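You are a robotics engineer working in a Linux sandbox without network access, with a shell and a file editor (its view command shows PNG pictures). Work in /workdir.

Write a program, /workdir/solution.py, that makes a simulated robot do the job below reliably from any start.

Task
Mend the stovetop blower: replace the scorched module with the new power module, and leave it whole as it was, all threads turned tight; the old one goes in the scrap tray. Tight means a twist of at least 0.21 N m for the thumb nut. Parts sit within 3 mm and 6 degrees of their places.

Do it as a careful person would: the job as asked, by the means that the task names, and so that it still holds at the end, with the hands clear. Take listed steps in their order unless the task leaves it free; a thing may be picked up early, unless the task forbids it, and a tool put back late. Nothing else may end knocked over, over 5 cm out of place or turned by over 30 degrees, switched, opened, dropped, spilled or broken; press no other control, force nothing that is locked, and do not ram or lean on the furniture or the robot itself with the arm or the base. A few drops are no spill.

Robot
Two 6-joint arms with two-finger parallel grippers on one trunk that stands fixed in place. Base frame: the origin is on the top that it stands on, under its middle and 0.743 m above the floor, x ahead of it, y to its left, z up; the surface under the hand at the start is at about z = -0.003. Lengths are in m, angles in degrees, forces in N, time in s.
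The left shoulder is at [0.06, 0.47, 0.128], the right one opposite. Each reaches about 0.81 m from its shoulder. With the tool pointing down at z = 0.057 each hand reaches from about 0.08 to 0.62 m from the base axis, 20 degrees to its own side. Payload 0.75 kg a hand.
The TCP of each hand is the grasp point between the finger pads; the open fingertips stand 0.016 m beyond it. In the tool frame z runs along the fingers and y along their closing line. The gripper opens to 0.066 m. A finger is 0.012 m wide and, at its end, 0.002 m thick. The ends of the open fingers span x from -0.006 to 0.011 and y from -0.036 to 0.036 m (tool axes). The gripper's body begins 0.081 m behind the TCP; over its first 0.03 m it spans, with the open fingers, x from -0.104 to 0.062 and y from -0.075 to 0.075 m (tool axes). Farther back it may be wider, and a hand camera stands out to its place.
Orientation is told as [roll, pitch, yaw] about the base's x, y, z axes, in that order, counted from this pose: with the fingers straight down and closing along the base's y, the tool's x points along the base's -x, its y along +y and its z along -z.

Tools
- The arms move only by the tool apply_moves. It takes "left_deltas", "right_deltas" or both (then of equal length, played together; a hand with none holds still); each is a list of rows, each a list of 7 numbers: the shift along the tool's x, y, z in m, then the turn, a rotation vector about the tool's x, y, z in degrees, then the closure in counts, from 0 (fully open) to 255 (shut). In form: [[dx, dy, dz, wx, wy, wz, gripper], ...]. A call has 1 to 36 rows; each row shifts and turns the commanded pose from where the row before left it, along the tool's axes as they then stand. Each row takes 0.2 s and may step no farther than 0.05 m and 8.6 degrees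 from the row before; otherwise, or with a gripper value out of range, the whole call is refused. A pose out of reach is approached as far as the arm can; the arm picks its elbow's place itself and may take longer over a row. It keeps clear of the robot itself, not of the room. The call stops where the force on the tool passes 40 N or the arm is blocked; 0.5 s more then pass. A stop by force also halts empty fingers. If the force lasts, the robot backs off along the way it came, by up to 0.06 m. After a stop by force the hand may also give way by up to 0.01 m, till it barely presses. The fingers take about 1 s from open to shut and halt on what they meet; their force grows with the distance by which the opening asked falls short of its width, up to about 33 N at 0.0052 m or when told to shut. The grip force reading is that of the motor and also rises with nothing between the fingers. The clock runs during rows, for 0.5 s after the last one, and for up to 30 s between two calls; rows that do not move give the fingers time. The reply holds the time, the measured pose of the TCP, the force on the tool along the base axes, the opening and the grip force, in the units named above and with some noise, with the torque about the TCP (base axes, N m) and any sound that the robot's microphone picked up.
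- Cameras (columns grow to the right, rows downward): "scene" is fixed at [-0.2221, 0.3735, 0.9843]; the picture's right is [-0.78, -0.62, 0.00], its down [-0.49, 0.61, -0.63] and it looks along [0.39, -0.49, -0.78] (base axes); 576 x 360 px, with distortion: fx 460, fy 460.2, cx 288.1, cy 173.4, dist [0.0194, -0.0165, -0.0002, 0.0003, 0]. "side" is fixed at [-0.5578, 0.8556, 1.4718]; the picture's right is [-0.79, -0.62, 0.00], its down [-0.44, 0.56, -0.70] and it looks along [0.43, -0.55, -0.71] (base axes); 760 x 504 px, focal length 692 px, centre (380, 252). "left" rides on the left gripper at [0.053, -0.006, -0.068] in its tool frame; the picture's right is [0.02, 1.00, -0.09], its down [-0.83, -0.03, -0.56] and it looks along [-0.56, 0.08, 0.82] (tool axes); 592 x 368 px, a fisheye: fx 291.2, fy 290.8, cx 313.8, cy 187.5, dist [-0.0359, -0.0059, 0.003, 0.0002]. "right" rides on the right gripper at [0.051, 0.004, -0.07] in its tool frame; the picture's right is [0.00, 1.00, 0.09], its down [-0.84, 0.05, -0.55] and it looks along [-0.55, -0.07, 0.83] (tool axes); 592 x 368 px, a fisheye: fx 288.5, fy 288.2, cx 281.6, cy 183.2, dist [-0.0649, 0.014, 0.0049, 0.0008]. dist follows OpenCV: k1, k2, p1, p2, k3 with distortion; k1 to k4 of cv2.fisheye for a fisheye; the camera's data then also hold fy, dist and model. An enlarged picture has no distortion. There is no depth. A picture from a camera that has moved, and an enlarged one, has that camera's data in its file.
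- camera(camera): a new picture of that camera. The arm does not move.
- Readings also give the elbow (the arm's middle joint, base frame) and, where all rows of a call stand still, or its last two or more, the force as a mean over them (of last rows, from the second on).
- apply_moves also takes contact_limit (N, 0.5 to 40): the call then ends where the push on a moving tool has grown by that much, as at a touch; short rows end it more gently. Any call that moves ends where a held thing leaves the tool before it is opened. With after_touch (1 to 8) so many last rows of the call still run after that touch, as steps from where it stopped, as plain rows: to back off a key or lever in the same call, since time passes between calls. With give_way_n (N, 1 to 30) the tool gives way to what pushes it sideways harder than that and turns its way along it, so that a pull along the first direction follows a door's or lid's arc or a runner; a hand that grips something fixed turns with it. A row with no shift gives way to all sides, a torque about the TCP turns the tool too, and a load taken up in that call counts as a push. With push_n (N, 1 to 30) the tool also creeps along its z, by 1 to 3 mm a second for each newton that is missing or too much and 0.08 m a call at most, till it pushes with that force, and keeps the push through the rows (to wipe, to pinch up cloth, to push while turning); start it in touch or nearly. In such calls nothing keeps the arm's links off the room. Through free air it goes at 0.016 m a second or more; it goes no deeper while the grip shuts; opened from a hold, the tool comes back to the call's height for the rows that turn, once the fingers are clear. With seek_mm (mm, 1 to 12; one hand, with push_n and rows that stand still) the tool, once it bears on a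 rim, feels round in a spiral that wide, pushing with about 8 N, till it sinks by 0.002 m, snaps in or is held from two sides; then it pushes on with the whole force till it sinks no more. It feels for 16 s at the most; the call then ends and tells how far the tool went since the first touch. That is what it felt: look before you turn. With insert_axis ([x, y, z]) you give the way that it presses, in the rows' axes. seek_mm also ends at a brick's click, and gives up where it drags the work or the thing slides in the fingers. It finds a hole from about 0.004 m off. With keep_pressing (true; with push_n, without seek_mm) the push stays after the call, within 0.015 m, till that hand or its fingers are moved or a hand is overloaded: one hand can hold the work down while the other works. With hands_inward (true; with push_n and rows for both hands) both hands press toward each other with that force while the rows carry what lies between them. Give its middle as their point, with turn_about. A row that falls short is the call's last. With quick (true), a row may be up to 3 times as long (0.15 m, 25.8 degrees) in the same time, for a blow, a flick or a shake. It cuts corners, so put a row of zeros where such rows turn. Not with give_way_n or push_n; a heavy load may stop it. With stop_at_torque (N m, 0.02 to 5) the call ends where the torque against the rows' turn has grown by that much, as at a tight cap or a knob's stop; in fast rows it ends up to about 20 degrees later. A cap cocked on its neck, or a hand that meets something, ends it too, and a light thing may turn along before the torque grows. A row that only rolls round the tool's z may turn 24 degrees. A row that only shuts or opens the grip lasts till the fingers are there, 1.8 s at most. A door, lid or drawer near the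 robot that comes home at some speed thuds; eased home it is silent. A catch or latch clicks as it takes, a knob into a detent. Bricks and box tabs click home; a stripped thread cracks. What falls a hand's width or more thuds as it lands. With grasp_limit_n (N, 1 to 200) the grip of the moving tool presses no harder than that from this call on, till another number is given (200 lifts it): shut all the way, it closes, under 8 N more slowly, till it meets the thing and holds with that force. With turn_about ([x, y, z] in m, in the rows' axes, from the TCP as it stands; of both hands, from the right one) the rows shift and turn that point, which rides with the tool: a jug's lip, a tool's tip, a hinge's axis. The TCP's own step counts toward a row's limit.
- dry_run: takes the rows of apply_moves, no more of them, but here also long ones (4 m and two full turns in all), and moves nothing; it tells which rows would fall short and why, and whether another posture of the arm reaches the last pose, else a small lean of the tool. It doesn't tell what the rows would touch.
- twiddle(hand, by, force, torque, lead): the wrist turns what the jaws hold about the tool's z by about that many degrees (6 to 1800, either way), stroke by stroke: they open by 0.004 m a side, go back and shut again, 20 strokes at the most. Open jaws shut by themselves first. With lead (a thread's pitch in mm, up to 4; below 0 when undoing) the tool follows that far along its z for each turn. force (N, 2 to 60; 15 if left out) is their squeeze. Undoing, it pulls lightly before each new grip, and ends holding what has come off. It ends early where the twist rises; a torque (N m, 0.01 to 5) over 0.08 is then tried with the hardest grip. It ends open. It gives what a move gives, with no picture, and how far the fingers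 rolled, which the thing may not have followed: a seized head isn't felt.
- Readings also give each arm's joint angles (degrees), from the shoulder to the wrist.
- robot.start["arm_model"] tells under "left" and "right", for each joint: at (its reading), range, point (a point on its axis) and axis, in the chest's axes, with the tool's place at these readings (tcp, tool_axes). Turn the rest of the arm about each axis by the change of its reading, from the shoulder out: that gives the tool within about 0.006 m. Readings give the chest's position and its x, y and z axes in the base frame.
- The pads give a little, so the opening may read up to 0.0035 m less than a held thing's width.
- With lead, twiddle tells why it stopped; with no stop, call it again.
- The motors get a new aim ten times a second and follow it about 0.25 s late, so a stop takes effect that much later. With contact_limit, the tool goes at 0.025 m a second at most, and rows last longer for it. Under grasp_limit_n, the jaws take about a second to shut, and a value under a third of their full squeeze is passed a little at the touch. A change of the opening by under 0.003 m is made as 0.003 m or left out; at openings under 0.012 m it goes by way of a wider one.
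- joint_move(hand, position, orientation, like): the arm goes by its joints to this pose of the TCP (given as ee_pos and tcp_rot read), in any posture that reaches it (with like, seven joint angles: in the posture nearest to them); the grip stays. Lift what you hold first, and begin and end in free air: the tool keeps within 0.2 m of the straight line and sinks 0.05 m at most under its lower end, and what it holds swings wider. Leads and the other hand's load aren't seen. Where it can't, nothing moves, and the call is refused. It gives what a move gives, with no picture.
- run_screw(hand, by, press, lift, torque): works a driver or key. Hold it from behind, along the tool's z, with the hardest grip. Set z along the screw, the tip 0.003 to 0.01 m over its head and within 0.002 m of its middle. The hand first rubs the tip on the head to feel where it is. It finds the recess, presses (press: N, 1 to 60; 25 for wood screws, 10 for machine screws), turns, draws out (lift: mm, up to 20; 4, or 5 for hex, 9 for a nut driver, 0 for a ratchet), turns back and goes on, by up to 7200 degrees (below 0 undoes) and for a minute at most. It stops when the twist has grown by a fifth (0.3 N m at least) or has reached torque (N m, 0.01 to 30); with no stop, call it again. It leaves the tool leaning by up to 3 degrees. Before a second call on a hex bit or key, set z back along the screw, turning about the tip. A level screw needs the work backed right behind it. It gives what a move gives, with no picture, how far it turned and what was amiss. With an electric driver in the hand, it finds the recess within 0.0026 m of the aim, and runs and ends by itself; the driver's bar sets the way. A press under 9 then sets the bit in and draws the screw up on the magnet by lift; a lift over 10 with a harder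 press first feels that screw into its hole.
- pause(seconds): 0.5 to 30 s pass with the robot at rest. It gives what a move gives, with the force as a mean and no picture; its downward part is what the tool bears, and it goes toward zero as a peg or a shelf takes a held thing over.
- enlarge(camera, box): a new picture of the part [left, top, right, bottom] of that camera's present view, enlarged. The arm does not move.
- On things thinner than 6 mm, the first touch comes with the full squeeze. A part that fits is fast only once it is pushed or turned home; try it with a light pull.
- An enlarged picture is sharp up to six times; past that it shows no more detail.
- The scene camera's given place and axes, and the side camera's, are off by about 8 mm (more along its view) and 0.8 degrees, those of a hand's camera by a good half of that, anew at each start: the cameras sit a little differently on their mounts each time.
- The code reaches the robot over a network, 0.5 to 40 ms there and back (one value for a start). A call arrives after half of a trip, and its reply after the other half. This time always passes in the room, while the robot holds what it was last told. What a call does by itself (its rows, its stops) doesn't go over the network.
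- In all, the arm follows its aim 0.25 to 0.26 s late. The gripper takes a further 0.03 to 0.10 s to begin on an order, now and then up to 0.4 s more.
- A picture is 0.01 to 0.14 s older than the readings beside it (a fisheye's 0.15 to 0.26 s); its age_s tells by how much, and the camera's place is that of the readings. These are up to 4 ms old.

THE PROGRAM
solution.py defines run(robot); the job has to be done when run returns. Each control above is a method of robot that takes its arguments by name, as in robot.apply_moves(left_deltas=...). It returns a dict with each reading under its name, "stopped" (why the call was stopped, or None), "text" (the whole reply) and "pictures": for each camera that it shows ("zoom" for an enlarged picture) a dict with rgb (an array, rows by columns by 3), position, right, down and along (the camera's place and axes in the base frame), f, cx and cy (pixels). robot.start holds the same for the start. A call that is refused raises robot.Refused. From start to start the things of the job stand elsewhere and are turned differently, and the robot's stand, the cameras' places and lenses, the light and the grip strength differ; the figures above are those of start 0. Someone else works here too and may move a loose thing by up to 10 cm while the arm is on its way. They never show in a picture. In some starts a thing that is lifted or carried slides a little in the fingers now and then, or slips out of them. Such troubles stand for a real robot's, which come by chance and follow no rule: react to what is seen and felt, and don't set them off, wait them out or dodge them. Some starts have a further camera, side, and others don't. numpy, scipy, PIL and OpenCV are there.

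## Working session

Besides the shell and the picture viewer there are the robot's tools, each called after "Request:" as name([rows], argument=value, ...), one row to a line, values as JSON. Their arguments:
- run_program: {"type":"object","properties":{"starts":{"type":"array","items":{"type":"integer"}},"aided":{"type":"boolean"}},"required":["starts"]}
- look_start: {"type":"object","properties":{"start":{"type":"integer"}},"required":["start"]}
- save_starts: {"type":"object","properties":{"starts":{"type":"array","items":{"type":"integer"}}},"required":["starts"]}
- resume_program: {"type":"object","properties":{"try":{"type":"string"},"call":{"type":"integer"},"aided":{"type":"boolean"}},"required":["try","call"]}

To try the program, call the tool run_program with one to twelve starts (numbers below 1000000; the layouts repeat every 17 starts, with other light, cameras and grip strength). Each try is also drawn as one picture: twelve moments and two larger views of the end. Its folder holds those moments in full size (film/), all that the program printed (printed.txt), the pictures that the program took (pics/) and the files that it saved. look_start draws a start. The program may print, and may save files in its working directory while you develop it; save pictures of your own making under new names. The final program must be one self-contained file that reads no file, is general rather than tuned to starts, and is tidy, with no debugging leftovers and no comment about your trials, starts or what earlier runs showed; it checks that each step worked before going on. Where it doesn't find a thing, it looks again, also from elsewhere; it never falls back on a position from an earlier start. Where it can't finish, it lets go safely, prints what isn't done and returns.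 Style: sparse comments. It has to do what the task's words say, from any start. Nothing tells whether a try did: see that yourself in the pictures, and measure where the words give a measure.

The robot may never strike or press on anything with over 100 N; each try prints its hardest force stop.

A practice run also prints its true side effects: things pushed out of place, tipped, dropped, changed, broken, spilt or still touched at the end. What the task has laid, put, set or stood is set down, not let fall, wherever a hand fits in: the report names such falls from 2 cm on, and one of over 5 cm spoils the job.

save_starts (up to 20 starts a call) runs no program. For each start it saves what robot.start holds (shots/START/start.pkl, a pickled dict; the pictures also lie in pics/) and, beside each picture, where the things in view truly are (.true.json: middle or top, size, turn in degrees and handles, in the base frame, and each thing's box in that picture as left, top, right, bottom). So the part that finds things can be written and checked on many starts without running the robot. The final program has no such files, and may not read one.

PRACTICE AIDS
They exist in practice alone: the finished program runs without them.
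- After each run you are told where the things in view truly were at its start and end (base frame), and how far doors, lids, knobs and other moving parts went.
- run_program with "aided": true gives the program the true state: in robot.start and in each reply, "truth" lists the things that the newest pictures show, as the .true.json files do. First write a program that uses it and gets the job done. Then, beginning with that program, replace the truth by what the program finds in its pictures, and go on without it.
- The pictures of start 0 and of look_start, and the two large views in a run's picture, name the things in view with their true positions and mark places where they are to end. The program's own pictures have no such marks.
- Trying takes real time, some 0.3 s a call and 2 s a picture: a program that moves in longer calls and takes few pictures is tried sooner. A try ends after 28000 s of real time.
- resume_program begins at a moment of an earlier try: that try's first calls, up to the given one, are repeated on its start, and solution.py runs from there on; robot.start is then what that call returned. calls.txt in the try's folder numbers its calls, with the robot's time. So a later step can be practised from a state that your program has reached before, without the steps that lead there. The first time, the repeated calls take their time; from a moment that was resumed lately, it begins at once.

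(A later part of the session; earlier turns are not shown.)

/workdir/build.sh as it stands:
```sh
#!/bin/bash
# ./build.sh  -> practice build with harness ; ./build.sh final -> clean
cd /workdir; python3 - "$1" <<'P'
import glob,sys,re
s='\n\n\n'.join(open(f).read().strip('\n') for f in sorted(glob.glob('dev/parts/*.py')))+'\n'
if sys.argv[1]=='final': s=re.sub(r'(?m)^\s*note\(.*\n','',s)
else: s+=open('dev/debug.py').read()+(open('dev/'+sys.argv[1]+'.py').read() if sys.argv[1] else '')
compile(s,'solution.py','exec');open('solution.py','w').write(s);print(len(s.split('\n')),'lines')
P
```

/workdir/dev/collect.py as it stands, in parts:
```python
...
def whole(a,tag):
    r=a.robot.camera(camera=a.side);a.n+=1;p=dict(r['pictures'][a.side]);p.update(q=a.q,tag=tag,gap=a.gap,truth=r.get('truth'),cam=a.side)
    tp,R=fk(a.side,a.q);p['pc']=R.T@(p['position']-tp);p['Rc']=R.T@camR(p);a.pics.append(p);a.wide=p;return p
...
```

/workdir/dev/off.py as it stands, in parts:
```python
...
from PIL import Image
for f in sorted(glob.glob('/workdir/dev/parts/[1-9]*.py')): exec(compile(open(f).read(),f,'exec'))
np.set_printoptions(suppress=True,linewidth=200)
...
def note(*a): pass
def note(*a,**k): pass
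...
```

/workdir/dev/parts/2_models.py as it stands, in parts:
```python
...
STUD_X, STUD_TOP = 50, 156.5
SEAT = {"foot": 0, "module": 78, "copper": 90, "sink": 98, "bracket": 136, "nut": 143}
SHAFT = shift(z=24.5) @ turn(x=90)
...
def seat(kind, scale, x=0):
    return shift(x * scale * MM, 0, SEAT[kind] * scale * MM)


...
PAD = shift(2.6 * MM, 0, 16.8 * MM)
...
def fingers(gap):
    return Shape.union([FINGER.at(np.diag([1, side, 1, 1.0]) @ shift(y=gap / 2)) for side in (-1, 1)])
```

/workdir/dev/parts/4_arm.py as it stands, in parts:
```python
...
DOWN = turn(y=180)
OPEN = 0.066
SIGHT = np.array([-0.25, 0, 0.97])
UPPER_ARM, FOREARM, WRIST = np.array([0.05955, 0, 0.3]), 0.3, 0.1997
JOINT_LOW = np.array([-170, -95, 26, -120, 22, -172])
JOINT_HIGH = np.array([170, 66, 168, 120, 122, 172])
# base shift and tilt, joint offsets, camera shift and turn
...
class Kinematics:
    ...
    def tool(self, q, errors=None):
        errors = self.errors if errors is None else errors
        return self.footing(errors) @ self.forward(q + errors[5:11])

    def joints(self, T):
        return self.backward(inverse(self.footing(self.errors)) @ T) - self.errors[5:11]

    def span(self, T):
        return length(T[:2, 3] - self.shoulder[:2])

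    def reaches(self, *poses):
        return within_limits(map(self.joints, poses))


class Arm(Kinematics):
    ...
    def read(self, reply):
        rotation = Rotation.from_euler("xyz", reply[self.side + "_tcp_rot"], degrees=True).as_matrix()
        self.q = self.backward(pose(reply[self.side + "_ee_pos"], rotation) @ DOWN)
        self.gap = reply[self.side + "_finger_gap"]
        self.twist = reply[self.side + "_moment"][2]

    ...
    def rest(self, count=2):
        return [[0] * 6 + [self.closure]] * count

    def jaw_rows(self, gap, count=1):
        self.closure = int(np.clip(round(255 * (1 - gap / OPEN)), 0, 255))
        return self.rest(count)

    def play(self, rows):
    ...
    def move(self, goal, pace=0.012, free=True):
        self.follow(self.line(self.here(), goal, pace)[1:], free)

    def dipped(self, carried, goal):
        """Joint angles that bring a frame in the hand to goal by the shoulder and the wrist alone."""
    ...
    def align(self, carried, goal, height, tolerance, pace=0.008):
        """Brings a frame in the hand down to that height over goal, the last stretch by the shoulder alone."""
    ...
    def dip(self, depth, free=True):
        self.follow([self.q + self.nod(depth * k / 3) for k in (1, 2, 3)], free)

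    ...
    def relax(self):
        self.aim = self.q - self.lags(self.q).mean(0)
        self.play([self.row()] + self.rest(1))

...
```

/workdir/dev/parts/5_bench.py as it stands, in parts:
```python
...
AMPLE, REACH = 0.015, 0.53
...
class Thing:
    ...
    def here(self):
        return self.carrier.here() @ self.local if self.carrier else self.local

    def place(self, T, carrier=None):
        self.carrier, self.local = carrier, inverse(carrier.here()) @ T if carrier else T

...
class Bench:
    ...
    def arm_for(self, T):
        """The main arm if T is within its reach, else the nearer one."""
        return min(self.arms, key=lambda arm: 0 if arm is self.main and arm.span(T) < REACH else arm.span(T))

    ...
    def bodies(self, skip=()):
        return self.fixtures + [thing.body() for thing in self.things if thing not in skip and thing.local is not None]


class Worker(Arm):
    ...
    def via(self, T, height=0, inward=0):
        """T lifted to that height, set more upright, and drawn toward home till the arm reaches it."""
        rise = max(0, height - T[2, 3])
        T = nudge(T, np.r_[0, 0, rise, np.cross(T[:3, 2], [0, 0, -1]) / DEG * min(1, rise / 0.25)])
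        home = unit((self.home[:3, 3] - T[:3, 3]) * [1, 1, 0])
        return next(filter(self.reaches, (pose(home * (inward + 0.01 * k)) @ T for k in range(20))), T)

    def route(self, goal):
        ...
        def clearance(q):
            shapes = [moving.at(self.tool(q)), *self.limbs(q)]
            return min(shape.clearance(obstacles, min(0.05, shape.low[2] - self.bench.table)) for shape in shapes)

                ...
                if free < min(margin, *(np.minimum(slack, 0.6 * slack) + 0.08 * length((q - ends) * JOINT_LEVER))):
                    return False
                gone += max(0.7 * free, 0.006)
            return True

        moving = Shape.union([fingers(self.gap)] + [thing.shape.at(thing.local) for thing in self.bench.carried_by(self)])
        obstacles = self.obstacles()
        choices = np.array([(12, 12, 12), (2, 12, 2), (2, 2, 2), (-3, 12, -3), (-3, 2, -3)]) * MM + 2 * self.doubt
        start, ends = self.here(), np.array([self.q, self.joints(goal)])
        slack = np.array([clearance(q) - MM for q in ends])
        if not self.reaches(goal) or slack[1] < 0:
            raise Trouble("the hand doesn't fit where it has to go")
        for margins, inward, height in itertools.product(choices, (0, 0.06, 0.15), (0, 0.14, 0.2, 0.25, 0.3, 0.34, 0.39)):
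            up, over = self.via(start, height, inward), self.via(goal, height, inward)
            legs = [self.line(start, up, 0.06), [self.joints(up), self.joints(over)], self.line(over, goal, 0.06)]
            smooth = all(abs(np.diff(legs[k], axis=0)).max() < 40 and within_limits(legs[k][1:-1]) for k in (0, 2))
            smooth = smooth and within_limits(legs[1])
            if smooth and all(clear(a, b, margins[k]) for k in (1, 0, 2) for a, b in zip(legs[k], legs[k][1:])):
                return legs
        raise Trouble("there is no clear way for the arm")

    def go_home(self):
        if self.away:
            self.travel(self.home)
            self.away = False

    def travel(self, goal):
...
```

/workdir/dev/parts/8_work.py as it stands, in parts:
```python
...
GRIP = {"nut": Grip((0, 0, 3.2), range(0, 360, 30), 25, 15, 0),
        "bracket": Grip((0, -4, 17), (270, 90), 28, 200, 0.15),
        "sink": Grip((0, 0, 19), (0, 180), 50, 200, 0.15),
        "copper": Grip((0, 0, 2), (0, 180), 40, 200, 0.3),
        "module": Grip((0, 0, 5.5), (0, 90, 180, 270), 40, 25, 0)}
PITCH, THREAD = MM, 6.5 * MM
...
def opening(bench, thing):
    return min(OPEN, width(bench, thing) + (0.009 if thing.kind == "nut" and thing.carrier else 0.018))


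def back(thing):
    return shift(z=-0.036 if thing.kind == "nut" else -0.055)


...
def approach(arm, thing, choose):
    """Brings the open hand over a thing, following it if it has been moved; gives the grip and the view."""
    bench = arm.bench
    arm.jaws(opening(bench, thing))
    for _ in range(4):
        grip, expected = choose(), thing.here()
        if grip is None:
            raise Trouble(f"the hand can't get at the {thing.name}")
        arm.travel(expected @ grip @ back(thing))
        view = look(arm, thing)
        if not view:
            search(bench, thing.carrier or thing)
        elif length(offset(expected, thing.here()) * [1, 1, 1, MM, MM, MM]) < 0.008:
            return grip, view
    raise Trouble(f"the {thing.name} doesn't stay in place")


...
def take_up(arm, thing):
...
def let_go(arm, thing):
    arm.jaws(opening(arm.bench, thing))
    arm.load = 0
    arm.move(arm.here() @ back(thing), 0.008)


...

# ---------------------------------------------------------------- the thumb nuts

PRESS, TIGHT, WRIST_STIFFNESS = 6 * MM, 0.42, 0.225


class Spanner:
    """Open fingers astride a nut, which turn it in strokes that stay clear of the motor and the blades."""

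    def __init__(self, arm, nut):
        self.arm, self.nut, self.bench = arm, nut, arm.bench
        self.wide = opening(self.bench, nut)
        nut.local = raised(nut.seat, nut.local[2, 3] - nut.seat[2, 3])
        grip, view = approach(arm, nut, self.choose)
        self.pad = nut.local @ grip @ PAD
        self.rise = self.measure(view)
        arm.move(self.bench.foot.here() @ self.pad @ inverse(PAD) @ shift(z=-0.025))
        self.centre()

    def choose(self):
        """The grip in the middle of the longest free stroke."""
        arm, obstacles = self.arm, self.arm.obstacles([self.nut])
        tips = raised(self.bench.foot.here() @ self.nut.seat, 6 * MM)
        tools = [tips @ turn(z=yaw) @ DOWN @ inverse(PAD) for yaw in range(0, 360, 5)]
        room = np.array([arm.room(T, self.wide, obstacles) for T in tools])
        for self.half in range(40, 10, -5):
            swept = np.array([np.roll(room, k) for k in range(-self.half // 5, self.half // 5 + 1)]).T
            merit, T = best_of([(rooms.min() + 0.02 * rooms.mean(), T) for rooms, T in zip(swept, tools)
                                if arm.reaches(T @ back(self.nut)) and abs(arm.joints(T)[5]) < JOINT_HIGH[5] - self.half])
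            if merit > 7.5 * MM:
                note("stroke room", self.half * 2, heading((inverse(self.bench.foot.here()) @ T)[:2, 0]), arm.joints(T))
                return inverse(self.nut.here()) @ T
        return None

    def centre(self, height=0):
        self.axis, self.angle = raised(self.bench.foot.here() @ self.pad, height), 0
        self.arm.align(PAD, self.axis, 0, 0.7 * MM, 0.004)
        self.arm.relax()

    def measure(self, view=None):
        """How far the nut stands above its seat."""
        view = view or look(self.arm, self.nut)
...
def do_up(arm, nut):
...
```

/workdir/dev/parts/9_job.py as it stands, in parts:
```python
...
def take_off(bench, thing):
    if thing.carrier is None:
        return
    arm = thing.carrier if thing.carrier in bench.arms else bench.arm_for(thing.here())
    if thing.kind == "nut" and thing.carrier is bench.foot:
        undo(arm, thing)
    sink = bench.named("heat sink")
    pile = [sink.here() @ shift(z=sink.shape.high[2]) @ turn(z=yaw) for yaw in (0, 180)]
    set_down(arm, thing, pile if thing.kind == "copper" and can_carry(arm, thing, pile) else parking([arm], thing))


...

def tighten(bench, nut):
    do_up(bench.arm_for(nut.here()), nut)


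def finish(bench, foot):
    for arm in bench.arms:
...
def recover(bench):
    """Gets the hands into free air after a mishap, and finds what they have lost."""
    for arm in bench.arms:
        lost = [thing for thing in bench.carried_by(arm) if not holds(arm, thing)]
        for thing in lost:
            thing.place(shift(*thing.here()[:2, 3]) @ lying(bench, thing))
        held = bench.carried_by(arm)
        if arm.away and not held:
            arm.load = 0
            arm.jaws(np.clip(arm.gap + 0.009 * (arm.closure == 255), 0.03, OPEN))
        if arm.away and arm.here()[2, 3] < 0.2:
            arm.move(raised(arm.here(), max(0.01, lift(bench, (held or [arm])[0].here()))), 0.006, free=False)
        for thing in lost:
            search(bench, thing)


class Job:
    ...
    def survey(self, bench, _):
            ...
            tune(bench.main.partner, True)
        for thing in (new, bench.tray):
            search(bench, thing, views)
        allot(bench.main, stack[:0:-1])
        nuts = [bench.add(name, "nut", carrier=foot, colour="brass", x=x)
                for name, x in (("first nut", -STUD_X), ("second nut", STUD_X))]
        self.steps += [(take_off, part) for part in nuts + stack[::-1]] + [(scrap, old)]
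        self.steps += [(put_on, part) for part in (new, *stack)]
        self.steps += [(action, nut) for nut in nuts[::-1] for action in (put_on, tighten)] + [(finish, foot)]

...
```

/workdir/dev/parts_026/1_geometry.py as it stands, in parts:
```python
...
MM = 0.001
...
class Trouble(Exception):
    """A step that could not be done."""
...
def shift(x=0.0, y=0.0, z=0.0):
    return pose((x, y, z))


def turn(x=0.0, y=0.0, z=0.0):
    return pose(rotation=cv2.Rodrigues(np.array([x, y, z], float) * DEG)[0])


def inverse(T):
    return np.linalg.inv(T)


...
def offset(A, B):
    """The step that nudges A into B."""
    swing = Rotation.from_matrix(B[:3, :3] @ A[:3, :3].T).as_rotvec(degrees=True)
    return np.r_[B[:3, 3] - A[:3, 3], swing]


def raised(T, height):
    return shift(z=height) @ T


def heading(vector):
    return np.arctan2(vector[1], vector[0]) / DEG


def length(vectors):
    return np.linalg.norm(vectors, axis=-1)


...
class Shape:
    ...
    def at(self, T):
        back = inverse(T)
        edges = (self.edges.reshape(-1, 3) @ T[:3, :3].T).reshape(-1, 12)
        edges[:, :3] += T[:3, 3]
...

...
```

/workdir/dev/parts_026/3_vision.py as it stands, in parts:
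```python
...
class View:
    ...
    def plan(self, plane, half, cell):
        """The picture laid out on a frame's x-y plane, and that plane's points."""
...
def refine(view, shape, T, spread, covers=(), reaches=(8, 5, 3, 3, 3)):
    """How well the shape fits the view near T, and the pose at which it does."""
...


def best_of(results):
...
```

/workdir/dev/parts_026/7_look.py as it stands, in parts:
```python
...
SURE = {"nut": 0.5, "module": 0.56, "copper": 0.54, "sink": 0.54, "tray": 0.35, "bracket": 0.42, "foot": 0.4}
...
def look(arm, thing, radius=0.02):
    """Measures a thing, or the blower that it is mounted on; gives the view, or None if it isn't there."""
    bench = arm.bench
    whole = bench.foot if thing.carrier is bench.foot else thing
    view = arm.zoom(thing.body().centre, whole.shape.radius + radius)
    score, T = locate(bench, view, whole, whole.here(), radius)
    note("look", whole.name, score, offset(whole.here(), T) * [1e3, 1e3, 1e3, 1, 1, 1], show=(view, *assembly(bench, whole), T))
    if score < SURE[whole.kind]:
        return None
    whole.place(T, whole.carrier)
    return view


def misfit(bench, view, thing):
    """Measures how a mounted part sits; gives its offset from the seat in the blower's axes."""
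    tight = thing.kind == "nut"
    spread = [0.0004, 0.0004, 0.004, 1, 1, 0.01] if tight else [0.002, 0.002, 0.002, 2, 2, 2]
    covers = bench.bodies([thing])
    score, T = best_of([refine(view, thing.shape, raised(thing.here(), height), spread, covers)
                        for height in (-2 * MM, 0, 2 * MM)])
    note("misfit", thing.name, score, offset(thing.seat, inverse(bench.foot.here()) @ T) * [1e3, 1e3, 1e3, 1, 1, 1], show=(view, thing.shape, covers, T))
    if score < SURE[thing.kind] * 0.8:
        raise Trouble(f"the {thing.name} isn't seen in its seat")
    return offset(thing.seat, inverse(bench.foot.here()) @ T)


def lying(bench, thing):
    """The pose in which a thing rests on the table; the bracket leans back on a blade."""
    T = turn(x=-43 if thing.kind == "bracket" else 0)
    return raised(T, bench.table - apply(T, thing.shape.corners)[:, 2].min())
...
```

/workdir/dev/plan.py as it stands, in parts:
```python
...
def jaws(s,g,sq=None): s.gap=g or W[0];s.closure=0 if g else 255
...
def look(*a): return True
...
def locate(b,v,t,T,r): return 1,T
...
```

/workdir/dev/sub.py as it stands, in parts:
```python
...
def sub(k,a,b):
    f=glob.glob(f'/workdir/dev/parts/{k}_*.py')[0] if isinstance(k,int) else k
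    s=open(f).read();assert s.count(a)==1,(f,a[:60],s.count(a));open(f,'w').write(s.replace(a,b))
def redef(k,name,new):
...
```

```bash
cd /workdir && cp -r dev/parts dev/parts_028 && cat > /tmp/e1.py <<'P'
import sys;sys.path.insert(0,'/workdir/dev')
from sub import *
sub(2,'"nut": 143}','"nut": 144}')
sub(4,'''JOINT_LOW = np.array([-170, -95, 26, -120, 22, -172])
JOINT_HIGH = np.array([170, 66, 168, 120, 122, 172])''','''JOINT_LOW = np.array([-170, -95, 26, -120, 22, -170])
JOINT_HIGH = np.array([170, 66, 168, 120, 122, 170])''')
redef(4,'within_limits','''
def within_limits(path, slack=0):
    return all(((q > JOINT_LOW - slack) & (q < JOINT_HIGH + slack)).all() for q in path)
''')
sub(5,'''            smooth = all(abs(np.diff(legs[k], axis=0)).max() < 40 and within_limits(legs[k][1:-1]) for k in (0, 2))
            smooth = smooth and within_limits(legs[1])
''','''            smooth = all(abs(np.diff(legs[k], axis=0)).max() < 40 and within_limits(legs[k], 3.8) for k in (0, 2))
''')
sub(5,'''        start, ends = self.here(), np.array([self.q, self.joints(goal)])
''','''        start, ends = self.tool(self.q.clip(JOINT_LOW - 1, JOINT_HIGH + 1)), np.array([self.q, self.joints(goal)])
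''')
sub(5,'''    def go_home(self):''','''    def spread(self, gap):
        """Sets the jaws, after rising clear if there is no room for that."""
        if gap > self.gap and fingers(gap).at(self.here()).clearance(self.obstacles(), AMPLE) < 8 * MM:
            self.travel(self.via(self.here(), 0.3))
        self.jaws(gap)

    def go_home(self):''')
sub(8,'''    arm.jaws(opening(bench, thing))
    for _ in range(4):''','''    arm.spread(opening(bench, thing))
    for _ in range(4):''')
sub(7,'''    score, T = locate(bench, view, whole, whole.here(), radius)
''','''    T = whole.here()
    if whole is bench.foot:
        T = shift(*T[:2, 3], bench.table) @ turn(z=heading(T[:2, 0]))
    score, T = locate(bench, view, whole, T, radius)
''')
redef(7,'misfit','''
def misfit(bench, view, thing):
    """Measures how a mounted part sits; gives its offset from the seat in the blower's axes."""
    covers, foot, T = bench.bodies([thing]), bench.foot.here(), thing.here()
    if thing.kind == "nut":
        foot = raised(foot, bench.table - foot[2, 3])
        for _ in range(2):
            score, T = refine(view, thing.shape, T, [0.004, 0.004, 0.006, 0.3, 0.3, 0.01], covers, (20, 14, 9, 6, 4, 3, 3))
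    else:
        score, T = best_of([refine(view, thing.shape, raised(T, height), [0.002] * 3 + [2] * 3, covers)
                            for height in (-2 * MM, 0, 2 * MM)])
    note("misfit", thing.name, score, offset(thing.seat, inverse(foot) @ T) * [1e3, 1e3, 1e3, 1, 1, 1], show=(view, thing.shape, covers, T))
    if score < SURE[thing.kind] * 0.8:
        raise Trouble(f"the {thing.name} isn't seen in its seat")
    return offset(thing.seat, inverse(foot) @ T)
''')
f='/workdir/dev/parts/8_work.py';s=open(f).read();i=s.index('# ---------------------------------------------------------------- the thumb nuts')
open(f,'w').write(s[:i].rstrip()+'\n')
import os;os.rename('/workdir/dev/parts/9_job.py','/workdir/dev/parts/z_job.py')
open('/workdir/dev/parts/9_nuts.py','w').write('''# ---------------------------------------------------------------- the thumb nuts

# twists as the wrist reads them (N m), with its own friction of about 0.08 on top of the nut's
BITING, TIGHT = 0.2, 0.42
WRIST_STIFFNESS = 0.225


class Spanner:
    """Open fingers astride a nut, which turn it in strokes that stay clear of the motor and the blades."""

    def __init__(self, bench, nut):
        self.arm, self.nut, self.bench = bench.arm_for(nut.here()), nut, bench
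        self.wide = opening(bench, nut)
        nut.local = raised(nut.seat, nut.local[2, 3] - nut.seat[2, 3])
        grip, view = approach(self.arm, nut, self.choose)
        self.pad = nut.local @ grip @ PAD
        self.rise = self.measure(view)
        self.arm.move(bench.foot.here() @ self.pad @ inverse(PAD) @ shift(z=-0.025))
        self.centre()

    def choose(self):
        """The grip in the middle of the longest free stroke."""
        arm, obstacles = self.arm, self.arm.obstacles([self.nut])
        tips = raised(self.bench.foot.here() @ self.nut.seat, 5.3 * MM)
        tools = [tips @ turn(z=yaw) @ DOWN @ inverse(PAD) for yaw in range(0, 360, 5)]
        room = np.array([arm.room(T, self.wide, obstacles) for T in tools])
        for self.half in range(40, 10, -5):
            swept = np.array([np.roll(room, k) for k in range(-self.half // 5, self.half // 5 + 1)]).T
            merit, T = best_of([(rooms.min() + 0.02 * rooms.mean(), T) for rooms, T in zip(swept, tools)
                                if arm.reaches(T @ back(self.nut)) and self.wrist_play(T) > 4])
            if merit > 7.5 * MM:
                note("stroke room", self.half * 2, heading((inverse(self.bench.foot.here()) @ T)[:2, 0]), arm.joints(T))
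                return inverse(self.nut.here()) @ T
        return None

    def wrist_play(self, T):
        return JOINT_HIGH[5] - self.half - abs(self.arm.joints(T)[5])

    def centre(self, height=0):
        self.axis, self.angle = raised(self.bench.foot.here() @ self.pad, height), 0
        self.half += min(0, self.wrist_play(self.axis @ inverse(PAD)))
        if self.half < 14:
            raise Trouble("the blower has turned")
        self.arm.align(PAD, self.axis, 0, 0.7 * MM, 0.004)
        self.arm.relax()

    def measure(self, view=None):
        """How far the nut stands above its seat."""
        view = view or look(self.arm, self.nut)
        if not view:
            raise Trouble("the blower has moved")
        self.rise = misfit(self.bench, view, self.nut)[2]
        self.nut.local = raised(self.nut.seat, self.rise)
        return self.rise

    def astray(self):
        """How far the blower has turned since the hand was centred."""
        return abs(offset(self.axis, self.bench.foot.here() @ self.pad)[5])

    def keep_centred(self):
        miss = offset(self.bench.foot.here() @ self.pad, self.arm.here() @ PAD)
        note("off centre", miss[:3] * 1e3, self.arm.gap * 1e3)
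        if length(miss[:2]) > 2 * MM or abs(miss[2]) > 1.8 * MM or self.astray() > 4:
            self.centre()

    def station(self, angle):
        q = self.arm.dipped(PAD, self.axis @ turn(z=angle))
        return np.r_[self.arm.q[:3], q[3:]]

    def swing(self, angle, step=20):
        """Rows that turn the hand about the nut, clockwise from above, to this angle."""
        angles = np.linspace(self.angle, angle, int(np.ceil(abs(angle - self.angle) / step)) + 1)
        stations, self.angle = [self.station(a) for a in angles], angle
        return self.arm.rows(stations[1:], stations[0]) + self.arm.rest(1)

    def spin(self, angle):
        """Turns a free-running nut by about that angle with a light grip; gives how far it rose."""
        arm, rows, before = self.arm, [], self.rise
        self.keep_centred()
        end = np.sign(angle) * self.half
        for _ in range(np.clip(int(angle / (2 * end)), 1, 5)):
            rows += self.swing(-end) + arm.jaw_rows(0) + self.swing(end) + arm.jaw_rows(self.wide)
        arm.squeeze = GRIP["nut"].squeeze
        arm.play(rows)
        return self.measure() - before

    def bear_down(self, newtons):
        self.arm.dip(newtons * self.arm.span(self.axis) ** 2 / SHOULDER_STIFFNESS, free=False)

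    def wring(self, sense):
        """One stroke with the full grip, bearing down so that the blower stays put; tells whether the nut is tight."""
        arm, peak = self.arm, 0
        self.keep_centred()
        arm.squeeze, end = 200, self.half
        arm.play(self.swing(-sense * self.half) + arm.jaw_rows(0, 3))
        self.bear_down(8 if sense > 0 else 16)
        while sense * self.angle < end and (peak < TIGHT or sense < 0):
            step = 4 if sense > 0 and peak > BITING else 8 if sense * self.angle == -self.half else 15
            arm.play(self.swing(sense * min(end, sense * self.angle + step), 6))
            twist = sense * (WRIST_STIFFNESS * (arm.aim - arm.q)[5] + arm.twist) / 2
            note("step", self.angle, (arm.aim - arm.q)[5], arm.twist * 10, arm.gap * 1e3, (arm.here() @ PAD - self.axis)[:3, 3] * 1e3)
            if sense > 0 and peak > 0.3 and twist < peak - 0.12:
                break
            if sense > 0 and peak <= BITING < twist:
                self.bear_down(16)
                end = min(end, self.angle + 32)
            peak = max(peak, twist)
        arm.relax()
        arm.jaws(self.wide)
        self.measure()
        return peak > TIGHT or peak > 0.8 * TIGHT and self.astray() > 6

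    def comes_off(self):
        """Tries the nut with a light pull, and keeps hold of it if it rises while the blower stays."""
        arm, nut, foot = self.arm, self.nut, self.bench.foot
        self.centre(self.rise - 2.5 * MM)
        arm.jaws(0, GRIP["nut"].squeeze)
        nut.place(nut.here(), arm)
        seen = look(arm, foot) and look(arm, nut, 0.008)
        start, stud, hand = nut.here(), foot.here() @ nut.seat, arm.here()
        for _ in range(3):
            if (nut.here() - start)[2, 3] < 3.5 * MM:
                arm.dip(-5 * MM, free=False)
        seen = seen and look(arm, foot) and look(arm, nut, 0.008)
        pulled, dragged = (nut.here() - start)[2, 3], length((foot.here() @ nut.seat - stud)[:3, 3])
        note("pull", bool(seen), pulled * 1e3, dragged * 1e3)
        if seen and pulled > max(2 * dragged, 2 * MM):
            return True
        nut.carrier, nut.local = foot, raised(nut.seat, self.rise)
        arm.dip((arm.here() - hand)[2, 3], free=False)
        arm.jaws(self.wide)
        self.measure()
        return False


def undo(bench, nut):
    """Unscrews a nut till it rises no more, and lifts it off."""
    spanner, rising = Spanner(bench, nut), False
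    for _ in range(40):
        if rising:
            rising = spanner.spin(-250) + spanner.spin(-180) > 0.4 * PITCH
        elif spanner.rise > 3.5 * MM and spanner.comes_off():
            return take_up(spanner.arm, nut)
        else:
            spanner.wring(-1)
            rising = spanner.astray() < 10
    raise Trouble(f"the {nut.name} doesn't come loose")


def run_down(bench, nut):
    """Spins a nut down to about a turn above its seat."""
    spanner, stalls = Spanner(bench, nut), 0
    for _ in range(30):
        if spanner.rise < 1.5 * MM or spanner.rise < 3 * MM and (stalls > 1 or spanner.astray() > 6):
            return let_go(spanner.arm, nut)
        stalls = stalls + 1 if spanner.spin((spanner.rise - 1.1 * MM) / PITCH * 360) > -0.15 * MM else 0
        if stalls > 1 and spanner.rise > 3 * MM:
            spanner.wring(1)
    raise Trouble(f"the {nut.name} doesn't take to its thread")


def snug(bench, nut):
    """Gives a nut half a turn at most; 2 if it was tight at once, 1 if it came tight, else 0."""
    spanner, verdict = Spanner(bench, nut), 0
    for stroke in range(round(105 / spanner.half)):
        if spanner.wring(1):
            verdict = 1 + (stroke == 0 and spanner.angle < max(spanner.half / 2, 24 - spanner.half))
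            break
    let_go(spanner.arm, nut)
    note("snug", nut.name, verdict)
    return verdict


def tighten(bench, nuts):
    """Tightens the nuts by turns, so that the stack stays level, till each is found tight on a fresh try."""
    verdicts = []
    for nut in nuts * 10:
        verdicts.append(snug(bench, nut))
        if verdicts[-2:] == [2, 2]:
            return
    raise Trouble("the nuts don't come tight")
''')
sub(4,'''OPEN = 0.066
''','''OPEN = 0.066
SHOULDER_STIFFNESS = 220
''')
J='/workdir/dev/parts/z_job.py'
sub(J,'''    arm = thing.carrier if thing.carrier in bench.arms else bench.arm_for(thing.here())
    if thing.kind == "nut" and thing.carrier is bench.foot:
        undo(arm, thing)
''','''    if thing.kind == "nut" and thing.carrier is bench.foot:
        undo(bench, thing)
    arm = thing.carrier if thing.carrier in bench.arms else bench.arm_for(thing.here())
''')
sub(J,'''def tighten(bench, nut):
    do_up(bench.arm_for(nut.here()), nut)


''','')
sub(J,'''for action in (put_on, tighten)] + [(finish, foot)]''','''for action in (put_on, run_down)]
        self.steps += [(tighten, nuts), (finish, foot)]''')
sub(J,'''        if arm.away and not held:
            arm.load = 0
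            arm.jaws(np.clip(arm.gap + 0.009 * (arm.closure == 255), 0.03, OPEN))
''','''        if arm.closure == 255 and not held:
            arm.load = 0
            arm.jaws(min(arm.gap + 0.007, OPEN))
''')
P
python3 /tmp/e1.py && sed -i "s/parts\/\[1-9\]\*.py/parts\/*.py/" dev/off.py && sed -i "s/if isinstance(k,int) else k/if len(str(k))==1 else k/" dev/sub.py && cat dev/plan.py dev/planall.sh
```

```text
exec(open('off.py').read())
from lay import LAY
import traceback
class Fake:
    Refused=KeyError
    def __init__(s,k): s.start=pickle.load(open(f'/workdir/shots/{k}/start.pkl','rb'))
def follow(s,path,free=True):
    bad=[q for q in path if ((q<JOINT_LOW-3)|(q>JOINT_HIGH+3)).any()]
    if bad: print('   LIMIT',bad[0].round())
    s.q=s.aim=path[-1]
Arm.follow=follow;Arm.jump=lambda s,q:follow(s,[q])
def jaws(s,g,sq=None): s.gap=g or W[0];s.closure=0 if g else 255
Arm.jaws=jaws;W=[0];Arm.trim=Arm.touch_down=Arm.relax=lambda *a:None
_pick=pick
def pick(a,t,p): W[0]=width(a.bench,t);_pick(a,t,p);L=inverse(t.local);OUT.append('%s%s:%d/%d@%d'%(a.side[0].upper(),t.name[:3],G[0],round(np.arccos(min(1,-L[2,2]))/DEG),100*a.span(t.here())))
def look(*a): return True
def misfit(*a): return np.zeros(6)
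def thread_on(*a): pass
def do_up(a,n): Spanner(a,n);let_go(a,n)
def undo(a,n): s=Spanner(a,n);n.local=raised(n.seat,.007);s.centre(.004);W[0]=width(a.bench,n);a.jaws(0);take_up(a,n)
def note(*a,**k):
    if a[0]=='grip': G[0]=a[2]
    if a[0]=='stroke room': OUT.append('s%d'%a[1])
G=[0];_lg=let_go
def let_go(a,t): OUT.append('>%d'%(100*a.span(t.here())));_lg(a,t)
Arm.zoom=Arm.glance=lambda *a:None
def find_blower(*v): return tpose(L['blower foot'])
def spot_leaflet(*a):
    t=L['leaflet'];wedge = np.vstack([block((-20, 230), (-250, 250), (0, 10)), block((160, 230), (-250, 250), [290])])
    return Shape.build([wedge], spacing=10).at(tpose(t)@turn(z=90)@shift(-.1))
def calibrate(a,v,T,s,k): a.doubt=2*MM;OUT.append(f'{a.side}{len(v)}');return T,L['blower foot']['size'][0]/.124
def search(b,t,v=None):
    x=L['scrap'];t.place(tpose(L['power module']) if t.kind=='module' else shift(*x['top'][:2],b.table)@turn(z=x['yaw']));assert confirm(b,t,t.here())
def locate(b,v,t,T,r): return 1,T
ims=[]
def draw():
    im=np.full((280,440,3),255,'u1')
    for b in job.bench.bodies():
        for _,c in b.solids: cv2.polylines(im,[cv2.convexHull((np.c_[220-c[:,1]*400,240-c[:,0]*400]).astype('i4'))],True,(0,0,0))
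    cv2.putText(im,str(k),(400,20),0,.7,(255,0,0));return im
for k in map(int,sys.argv[1:]):
    L=LAY[k];OUT=[];t=time.time();job=Job(Fake(k));im=None
    try:
        while job.steps:
            st=job.steps.pop(0);st[0](job.bench,st[1])
    except Trouble as e:
        tb=e.__traceback__
        while tb.tb_next: tb=tb.tb_next
        F=tb.tb_frame.f_locals;ims.append(draw())
        if 'ends' in F:
            a=F['self']
            for q in F['ends']: print('  ',a.side,q.round(),(a.tool(q)[:3,3]*1e3).round(),[round(1e3*F['clearance'](x)) for x in a.line(a.tool(q),a.via(a.tool(q),.3),.02)],a.joints(a.via(a.tool(q),.3)).round())
        OUT.append('FAIL '+st[0].__name__+' '+str(e)+' '+str([f.name for f in traceback.extract_tb(e.__traceback__)][2:]))
    print(k,int(time.time()-t),' '.join(OUT).replace('/0','').replace(' >','>'),flush=True)
if ims: tile(ims,3,'/workdir/pics/m%s.png'%sys.argv[1])
export OMP_NUM_THREADS=1 OPENBLAS_NUM_THREADS=1; cd /workdir/dev; python3 plan.py 0 1 2 3 4 5 6 7 > /tmp/a.txt 2>&1 & python3 plan.py 8 9 10 11 12 13 14 15 16 >/tmp/b.txt 2>&1; wait; cat /tmp/a.txt /tmp/b.txt
```

```bash
cd /workdir && python3 - <<'P'
import sys;sys.path.insert(0,'/workdir/dev')
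from sub import *
f='/workdir/dev/plan.py'
sub(f,"def do_up(a,n): Spanner(a,n);let_go(a,n)\ndef undo(a,n): s=Spanner(a,n);","def run_down(b,n): s=Spanner(b,n);let_go(s.arm,n)\ndef snug(b,n): s=Spanner(b,n);_lg(s.arm,n);OUT.pop();return 2\ndef undo(b,n): s=Spanner(b,n);a=s.arm;")
P
time bash dev/planall.sh | cut -c1-330; ./build.sh
```

```text
0 10 left10 right10 s50>40 s80>36 Lmot:15@40>26 Lhea:15@40>29 Lcop:10@40>29 Lsco:9@40>51 Rsco:13@51>23 Lpow:9@52>40 Lcop:12@29>40 Lhea:15@29>40 Lmot:15@26>40 Lsec:10@36>42 s80>42 Lfir:10@40>39 s50>39
1 11 right10 left10 s40>23 s80>21 Rmot:15@41>31 Rhea:15@41>33 Rcop:10@41>33 Rsco:8/8@41>23 Rpow:8/8@60>41 Rcop:12@33>41 Rhea:15@33>41 Rmot:15@31>41 Rsec:11@21>37 s80>37 Rfir:11@23>46 s40>46
2 9 right10 left10 s40>45 s80>50 Rmot:15@42>29 Rhea:15@42>33 Rcop:10@42>33 Rsco:8/8@42>19 Lpow:8/8@40>52 Rcop:12@33>42 Rhea:15@33>42 Rmot:15@29>42 Rsec:11@50>37 s80>37 Rfir:11@45>47 s40>47
3 10 left10 right10 s40>35 s30>29 Lmot:15@39>26 Lhea:15@39>28 Lcop:10@39>28 Lsco:8/8@39>50 Rsco:12@47>29 Lpow:8/8@45>39 Lcop:12@28>39 Lhea:15@28>39 Lmot:15@26>39 Lsec:11@29>43 s30>43 Lfir:11@35>36 s40>36
4 10 right10 left10 s50>42 s80>26 Rmot:15@42>36 Rhea:15@42>25 Rcop:10@42>25 Rsco:8@42>26 Rpow:8@29>42 Rcop:12@25>42 Rhea:15@25>42 Rmot:15@36>42 Rsec:11@26>37 s80>37 Rfir:11@42>47 s50>47
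5 11 left9 right10 s60>43 s40>19 Lmot:15@30>31 Lhea:15@30>24 Lcop:10@30>24 Lsco:9@30>50 Rpow:15@31>57 Lpow:9@37>30 Lcop:12@24>30 Lhea:15@24>30 Lmot:15@31>30 Lsec:10@19>33 s40>33 Lfir:10@43>27 s60>27
6 10 left10 right10 s40>35 s80>40 Lmot:15@49>33 Lhea:15@49>31 Lcop:9@49>31 Lsco:10@49>48 Rsco:13@48>21 Lpow:8@39>49 Lcop:12@31>49 Lhea:15@31>49 Lmot:15@33>49 Rsec:9@40>50 s80>50 Lfir:8@35>45 s40>45
7 9 left9 right10 s40>23 s30>44 Lmot:15@31>31 Lhea:15@31>19 Lcop:9@31>19 Lsco:7/8@31>60 Lpow:10@49>31 Lcop:12@19>31 Lhea:15@19>31 Lmot:15@31>31 Lsec:10@44>35 s30>35 Lfir:10@23>28 s40>28
8 10 right10 left10 s60>23 s80>52 Rmot:15@47>22 Rhea:15@47>34 Rcop:9@47>34 Rsco:10@47>38 Rpow:10@32>47 Rcop:12@34>47 Rhea:15@34>47 Rmot:15@22>47 Rsec:10@52>43 s80>43 Rfir:10@23>52 s60>52
9 11 right10 left10 s50>36 s80>32 Rmot:15@46>23 Rhea:15@46>41 Rcop:10@46>41 Rsco:8@46>26 Rpow:7@35>46 Rcop:12@41>46 Rhea:15@41>46 Rmot:15@23>46 Rsec:11@32>41 s80>41 Rfir:11@36>51 s50>51
10 14 left10 right9 s40>29 s80>26 Lmot:15@37>25 Lhea:15@37>30 Lcop:9@37>30 Lsco:10@37>51 Rsco:13@43>39 Rpow:15@20>43 Lpow:10@51>37 Lcop:12@30>37 Lhea:15@30>37 Lmot:15@25>37 Lsec:9@26>41 s80>41 Lfir:9@29>34 s40>34
11 10 right10 left10 s50>25 s80>19 Rmot:15@34>39 Rhea:15@34>33 Rcop:9@34>33 Rsco:10@34>16 Rpow:10@48>34 Rcop:12@33>34 Rhea:15@33>34 Rmot:15@39>34 Rsec:9@19>29 s80>29 Rfir:9@25>38 s50>38
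12 10 right10 left10 s50>28 s80>24 Rmot:15@34>36 Rhea:15@34>21 Rcop:9@34>21 Rsco:10@34>22 Rpow:10@40>34 Rcop:12@21>34 Rhea:15@21>34 Rmot:15@36>34 Rsec:9@24>31 s80>31 Rfir:9@28>38 s50>38
13 11 left10 right9 s50>19 s30>47 Lmot:15@38>31 Lhea:15@38>22 Lcop:10@38>22 Lsco:8@38>53 Rsco:13@41>27 Lpow:8@52>38 Lcop:12@22>38 Lhea:15@22>38 Lmot:15@31>38 Lsec:10@47>42 s30>42 Lfir:11@19>35 s50>35
14 10 left9 right9 s50>30 s80>19 Lmot:15@29>20 Lhea:15@29>40 Lcop:9@29>40 Lsco:10@29>53 Rsco:13@41>24 Lpow:10@50>29 Lcop:12@40>29 Lhea:15@40>29 Lmot:15@20>29 Lsec:9@19>33 s80>33 Lfir:8@30>26 s50>26
15 10 right10 left10 s50>39 s80>44 Rmot:15@47>32 Rhea:15@47>37 Rcop:9@47>37 Rsco:10@47>26 Lpow:10@34>49 Rcop:12@37>47 Rhea:15@37>47 Rmot:15@32>47 Rsec:9@44>43 s80>43 Rfir:9@39>50 s50>50
16 13 right10 left10 s50>38 s80>30 Rmot:15@49>39 Rhea:15@49>37 Rcop:9@49>37 Rsco:10@49>24 Lpow:10@31>46 Rcop:12@37>49 Rhea:15@37>49 Rmot:15@39>49 Rsec:9@30>45 s80>45 Lfir:9@38>42 s50>42
1692 lines
real	1m44.808s
user	3m7.408s
sys	0m0.680s
```

```bash
cd /workdir && python3 - <<'P'
import sys;sys.path.insert(0,'/workdir/dev')
from sub import *
redef(9,'spin','''
    def spin(self, angle):
        """Turns a free-running nut by about that angle with a light grip; gives how far it rose."""
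        arm, before = self.arm, self.rise
        for left in range(max(1, int(abs(angle) / 2 / self.half)), 0, -5):
            self.keep_centred()
            rows, end = [], np.sign(angle) * self.half
            for _ in range(min(left, 5)):
                rows += self.swing(-end) + arm.jaw_rows(0) + self.swing(end) + arm.jaw_rows(self.wide)
            arm.squeeze = GRIP["nut"].squeeze
            arm.play(rows)
            self.measure()
            if self.astray() > 6:
                break
        return self.rise - before
''')
sub(9,"rising = spanner.spin(-250) + spanner.spin(-180) > 0.4 * PITCH","rising = spanner.spin(-450) > 0.4 * PITCH")
sub(9,"spanner.spin((spanner.rise - 1.1 * MM) / PITCH * 360)","spanner.spin(min(450, (spanner.rise - 1.1 * MM) / PITCH * 360))")
sub('/workdir/tw',"on=w[2]=='tighten' or","on=w[2] in('tighten','run_down') or")
sub('/workdir/tw',"        if w[1] in('!!'","        if w[1]=='snug': print('=%s%s\\n  '%(w[2][0],w[-1]),end=' ')\n        if w[1]=='pull': print('PULL',*w[2:],end=' ')\n        if w[1] in('!!'")
P
./build.sh
```

```text
1696 lines
```

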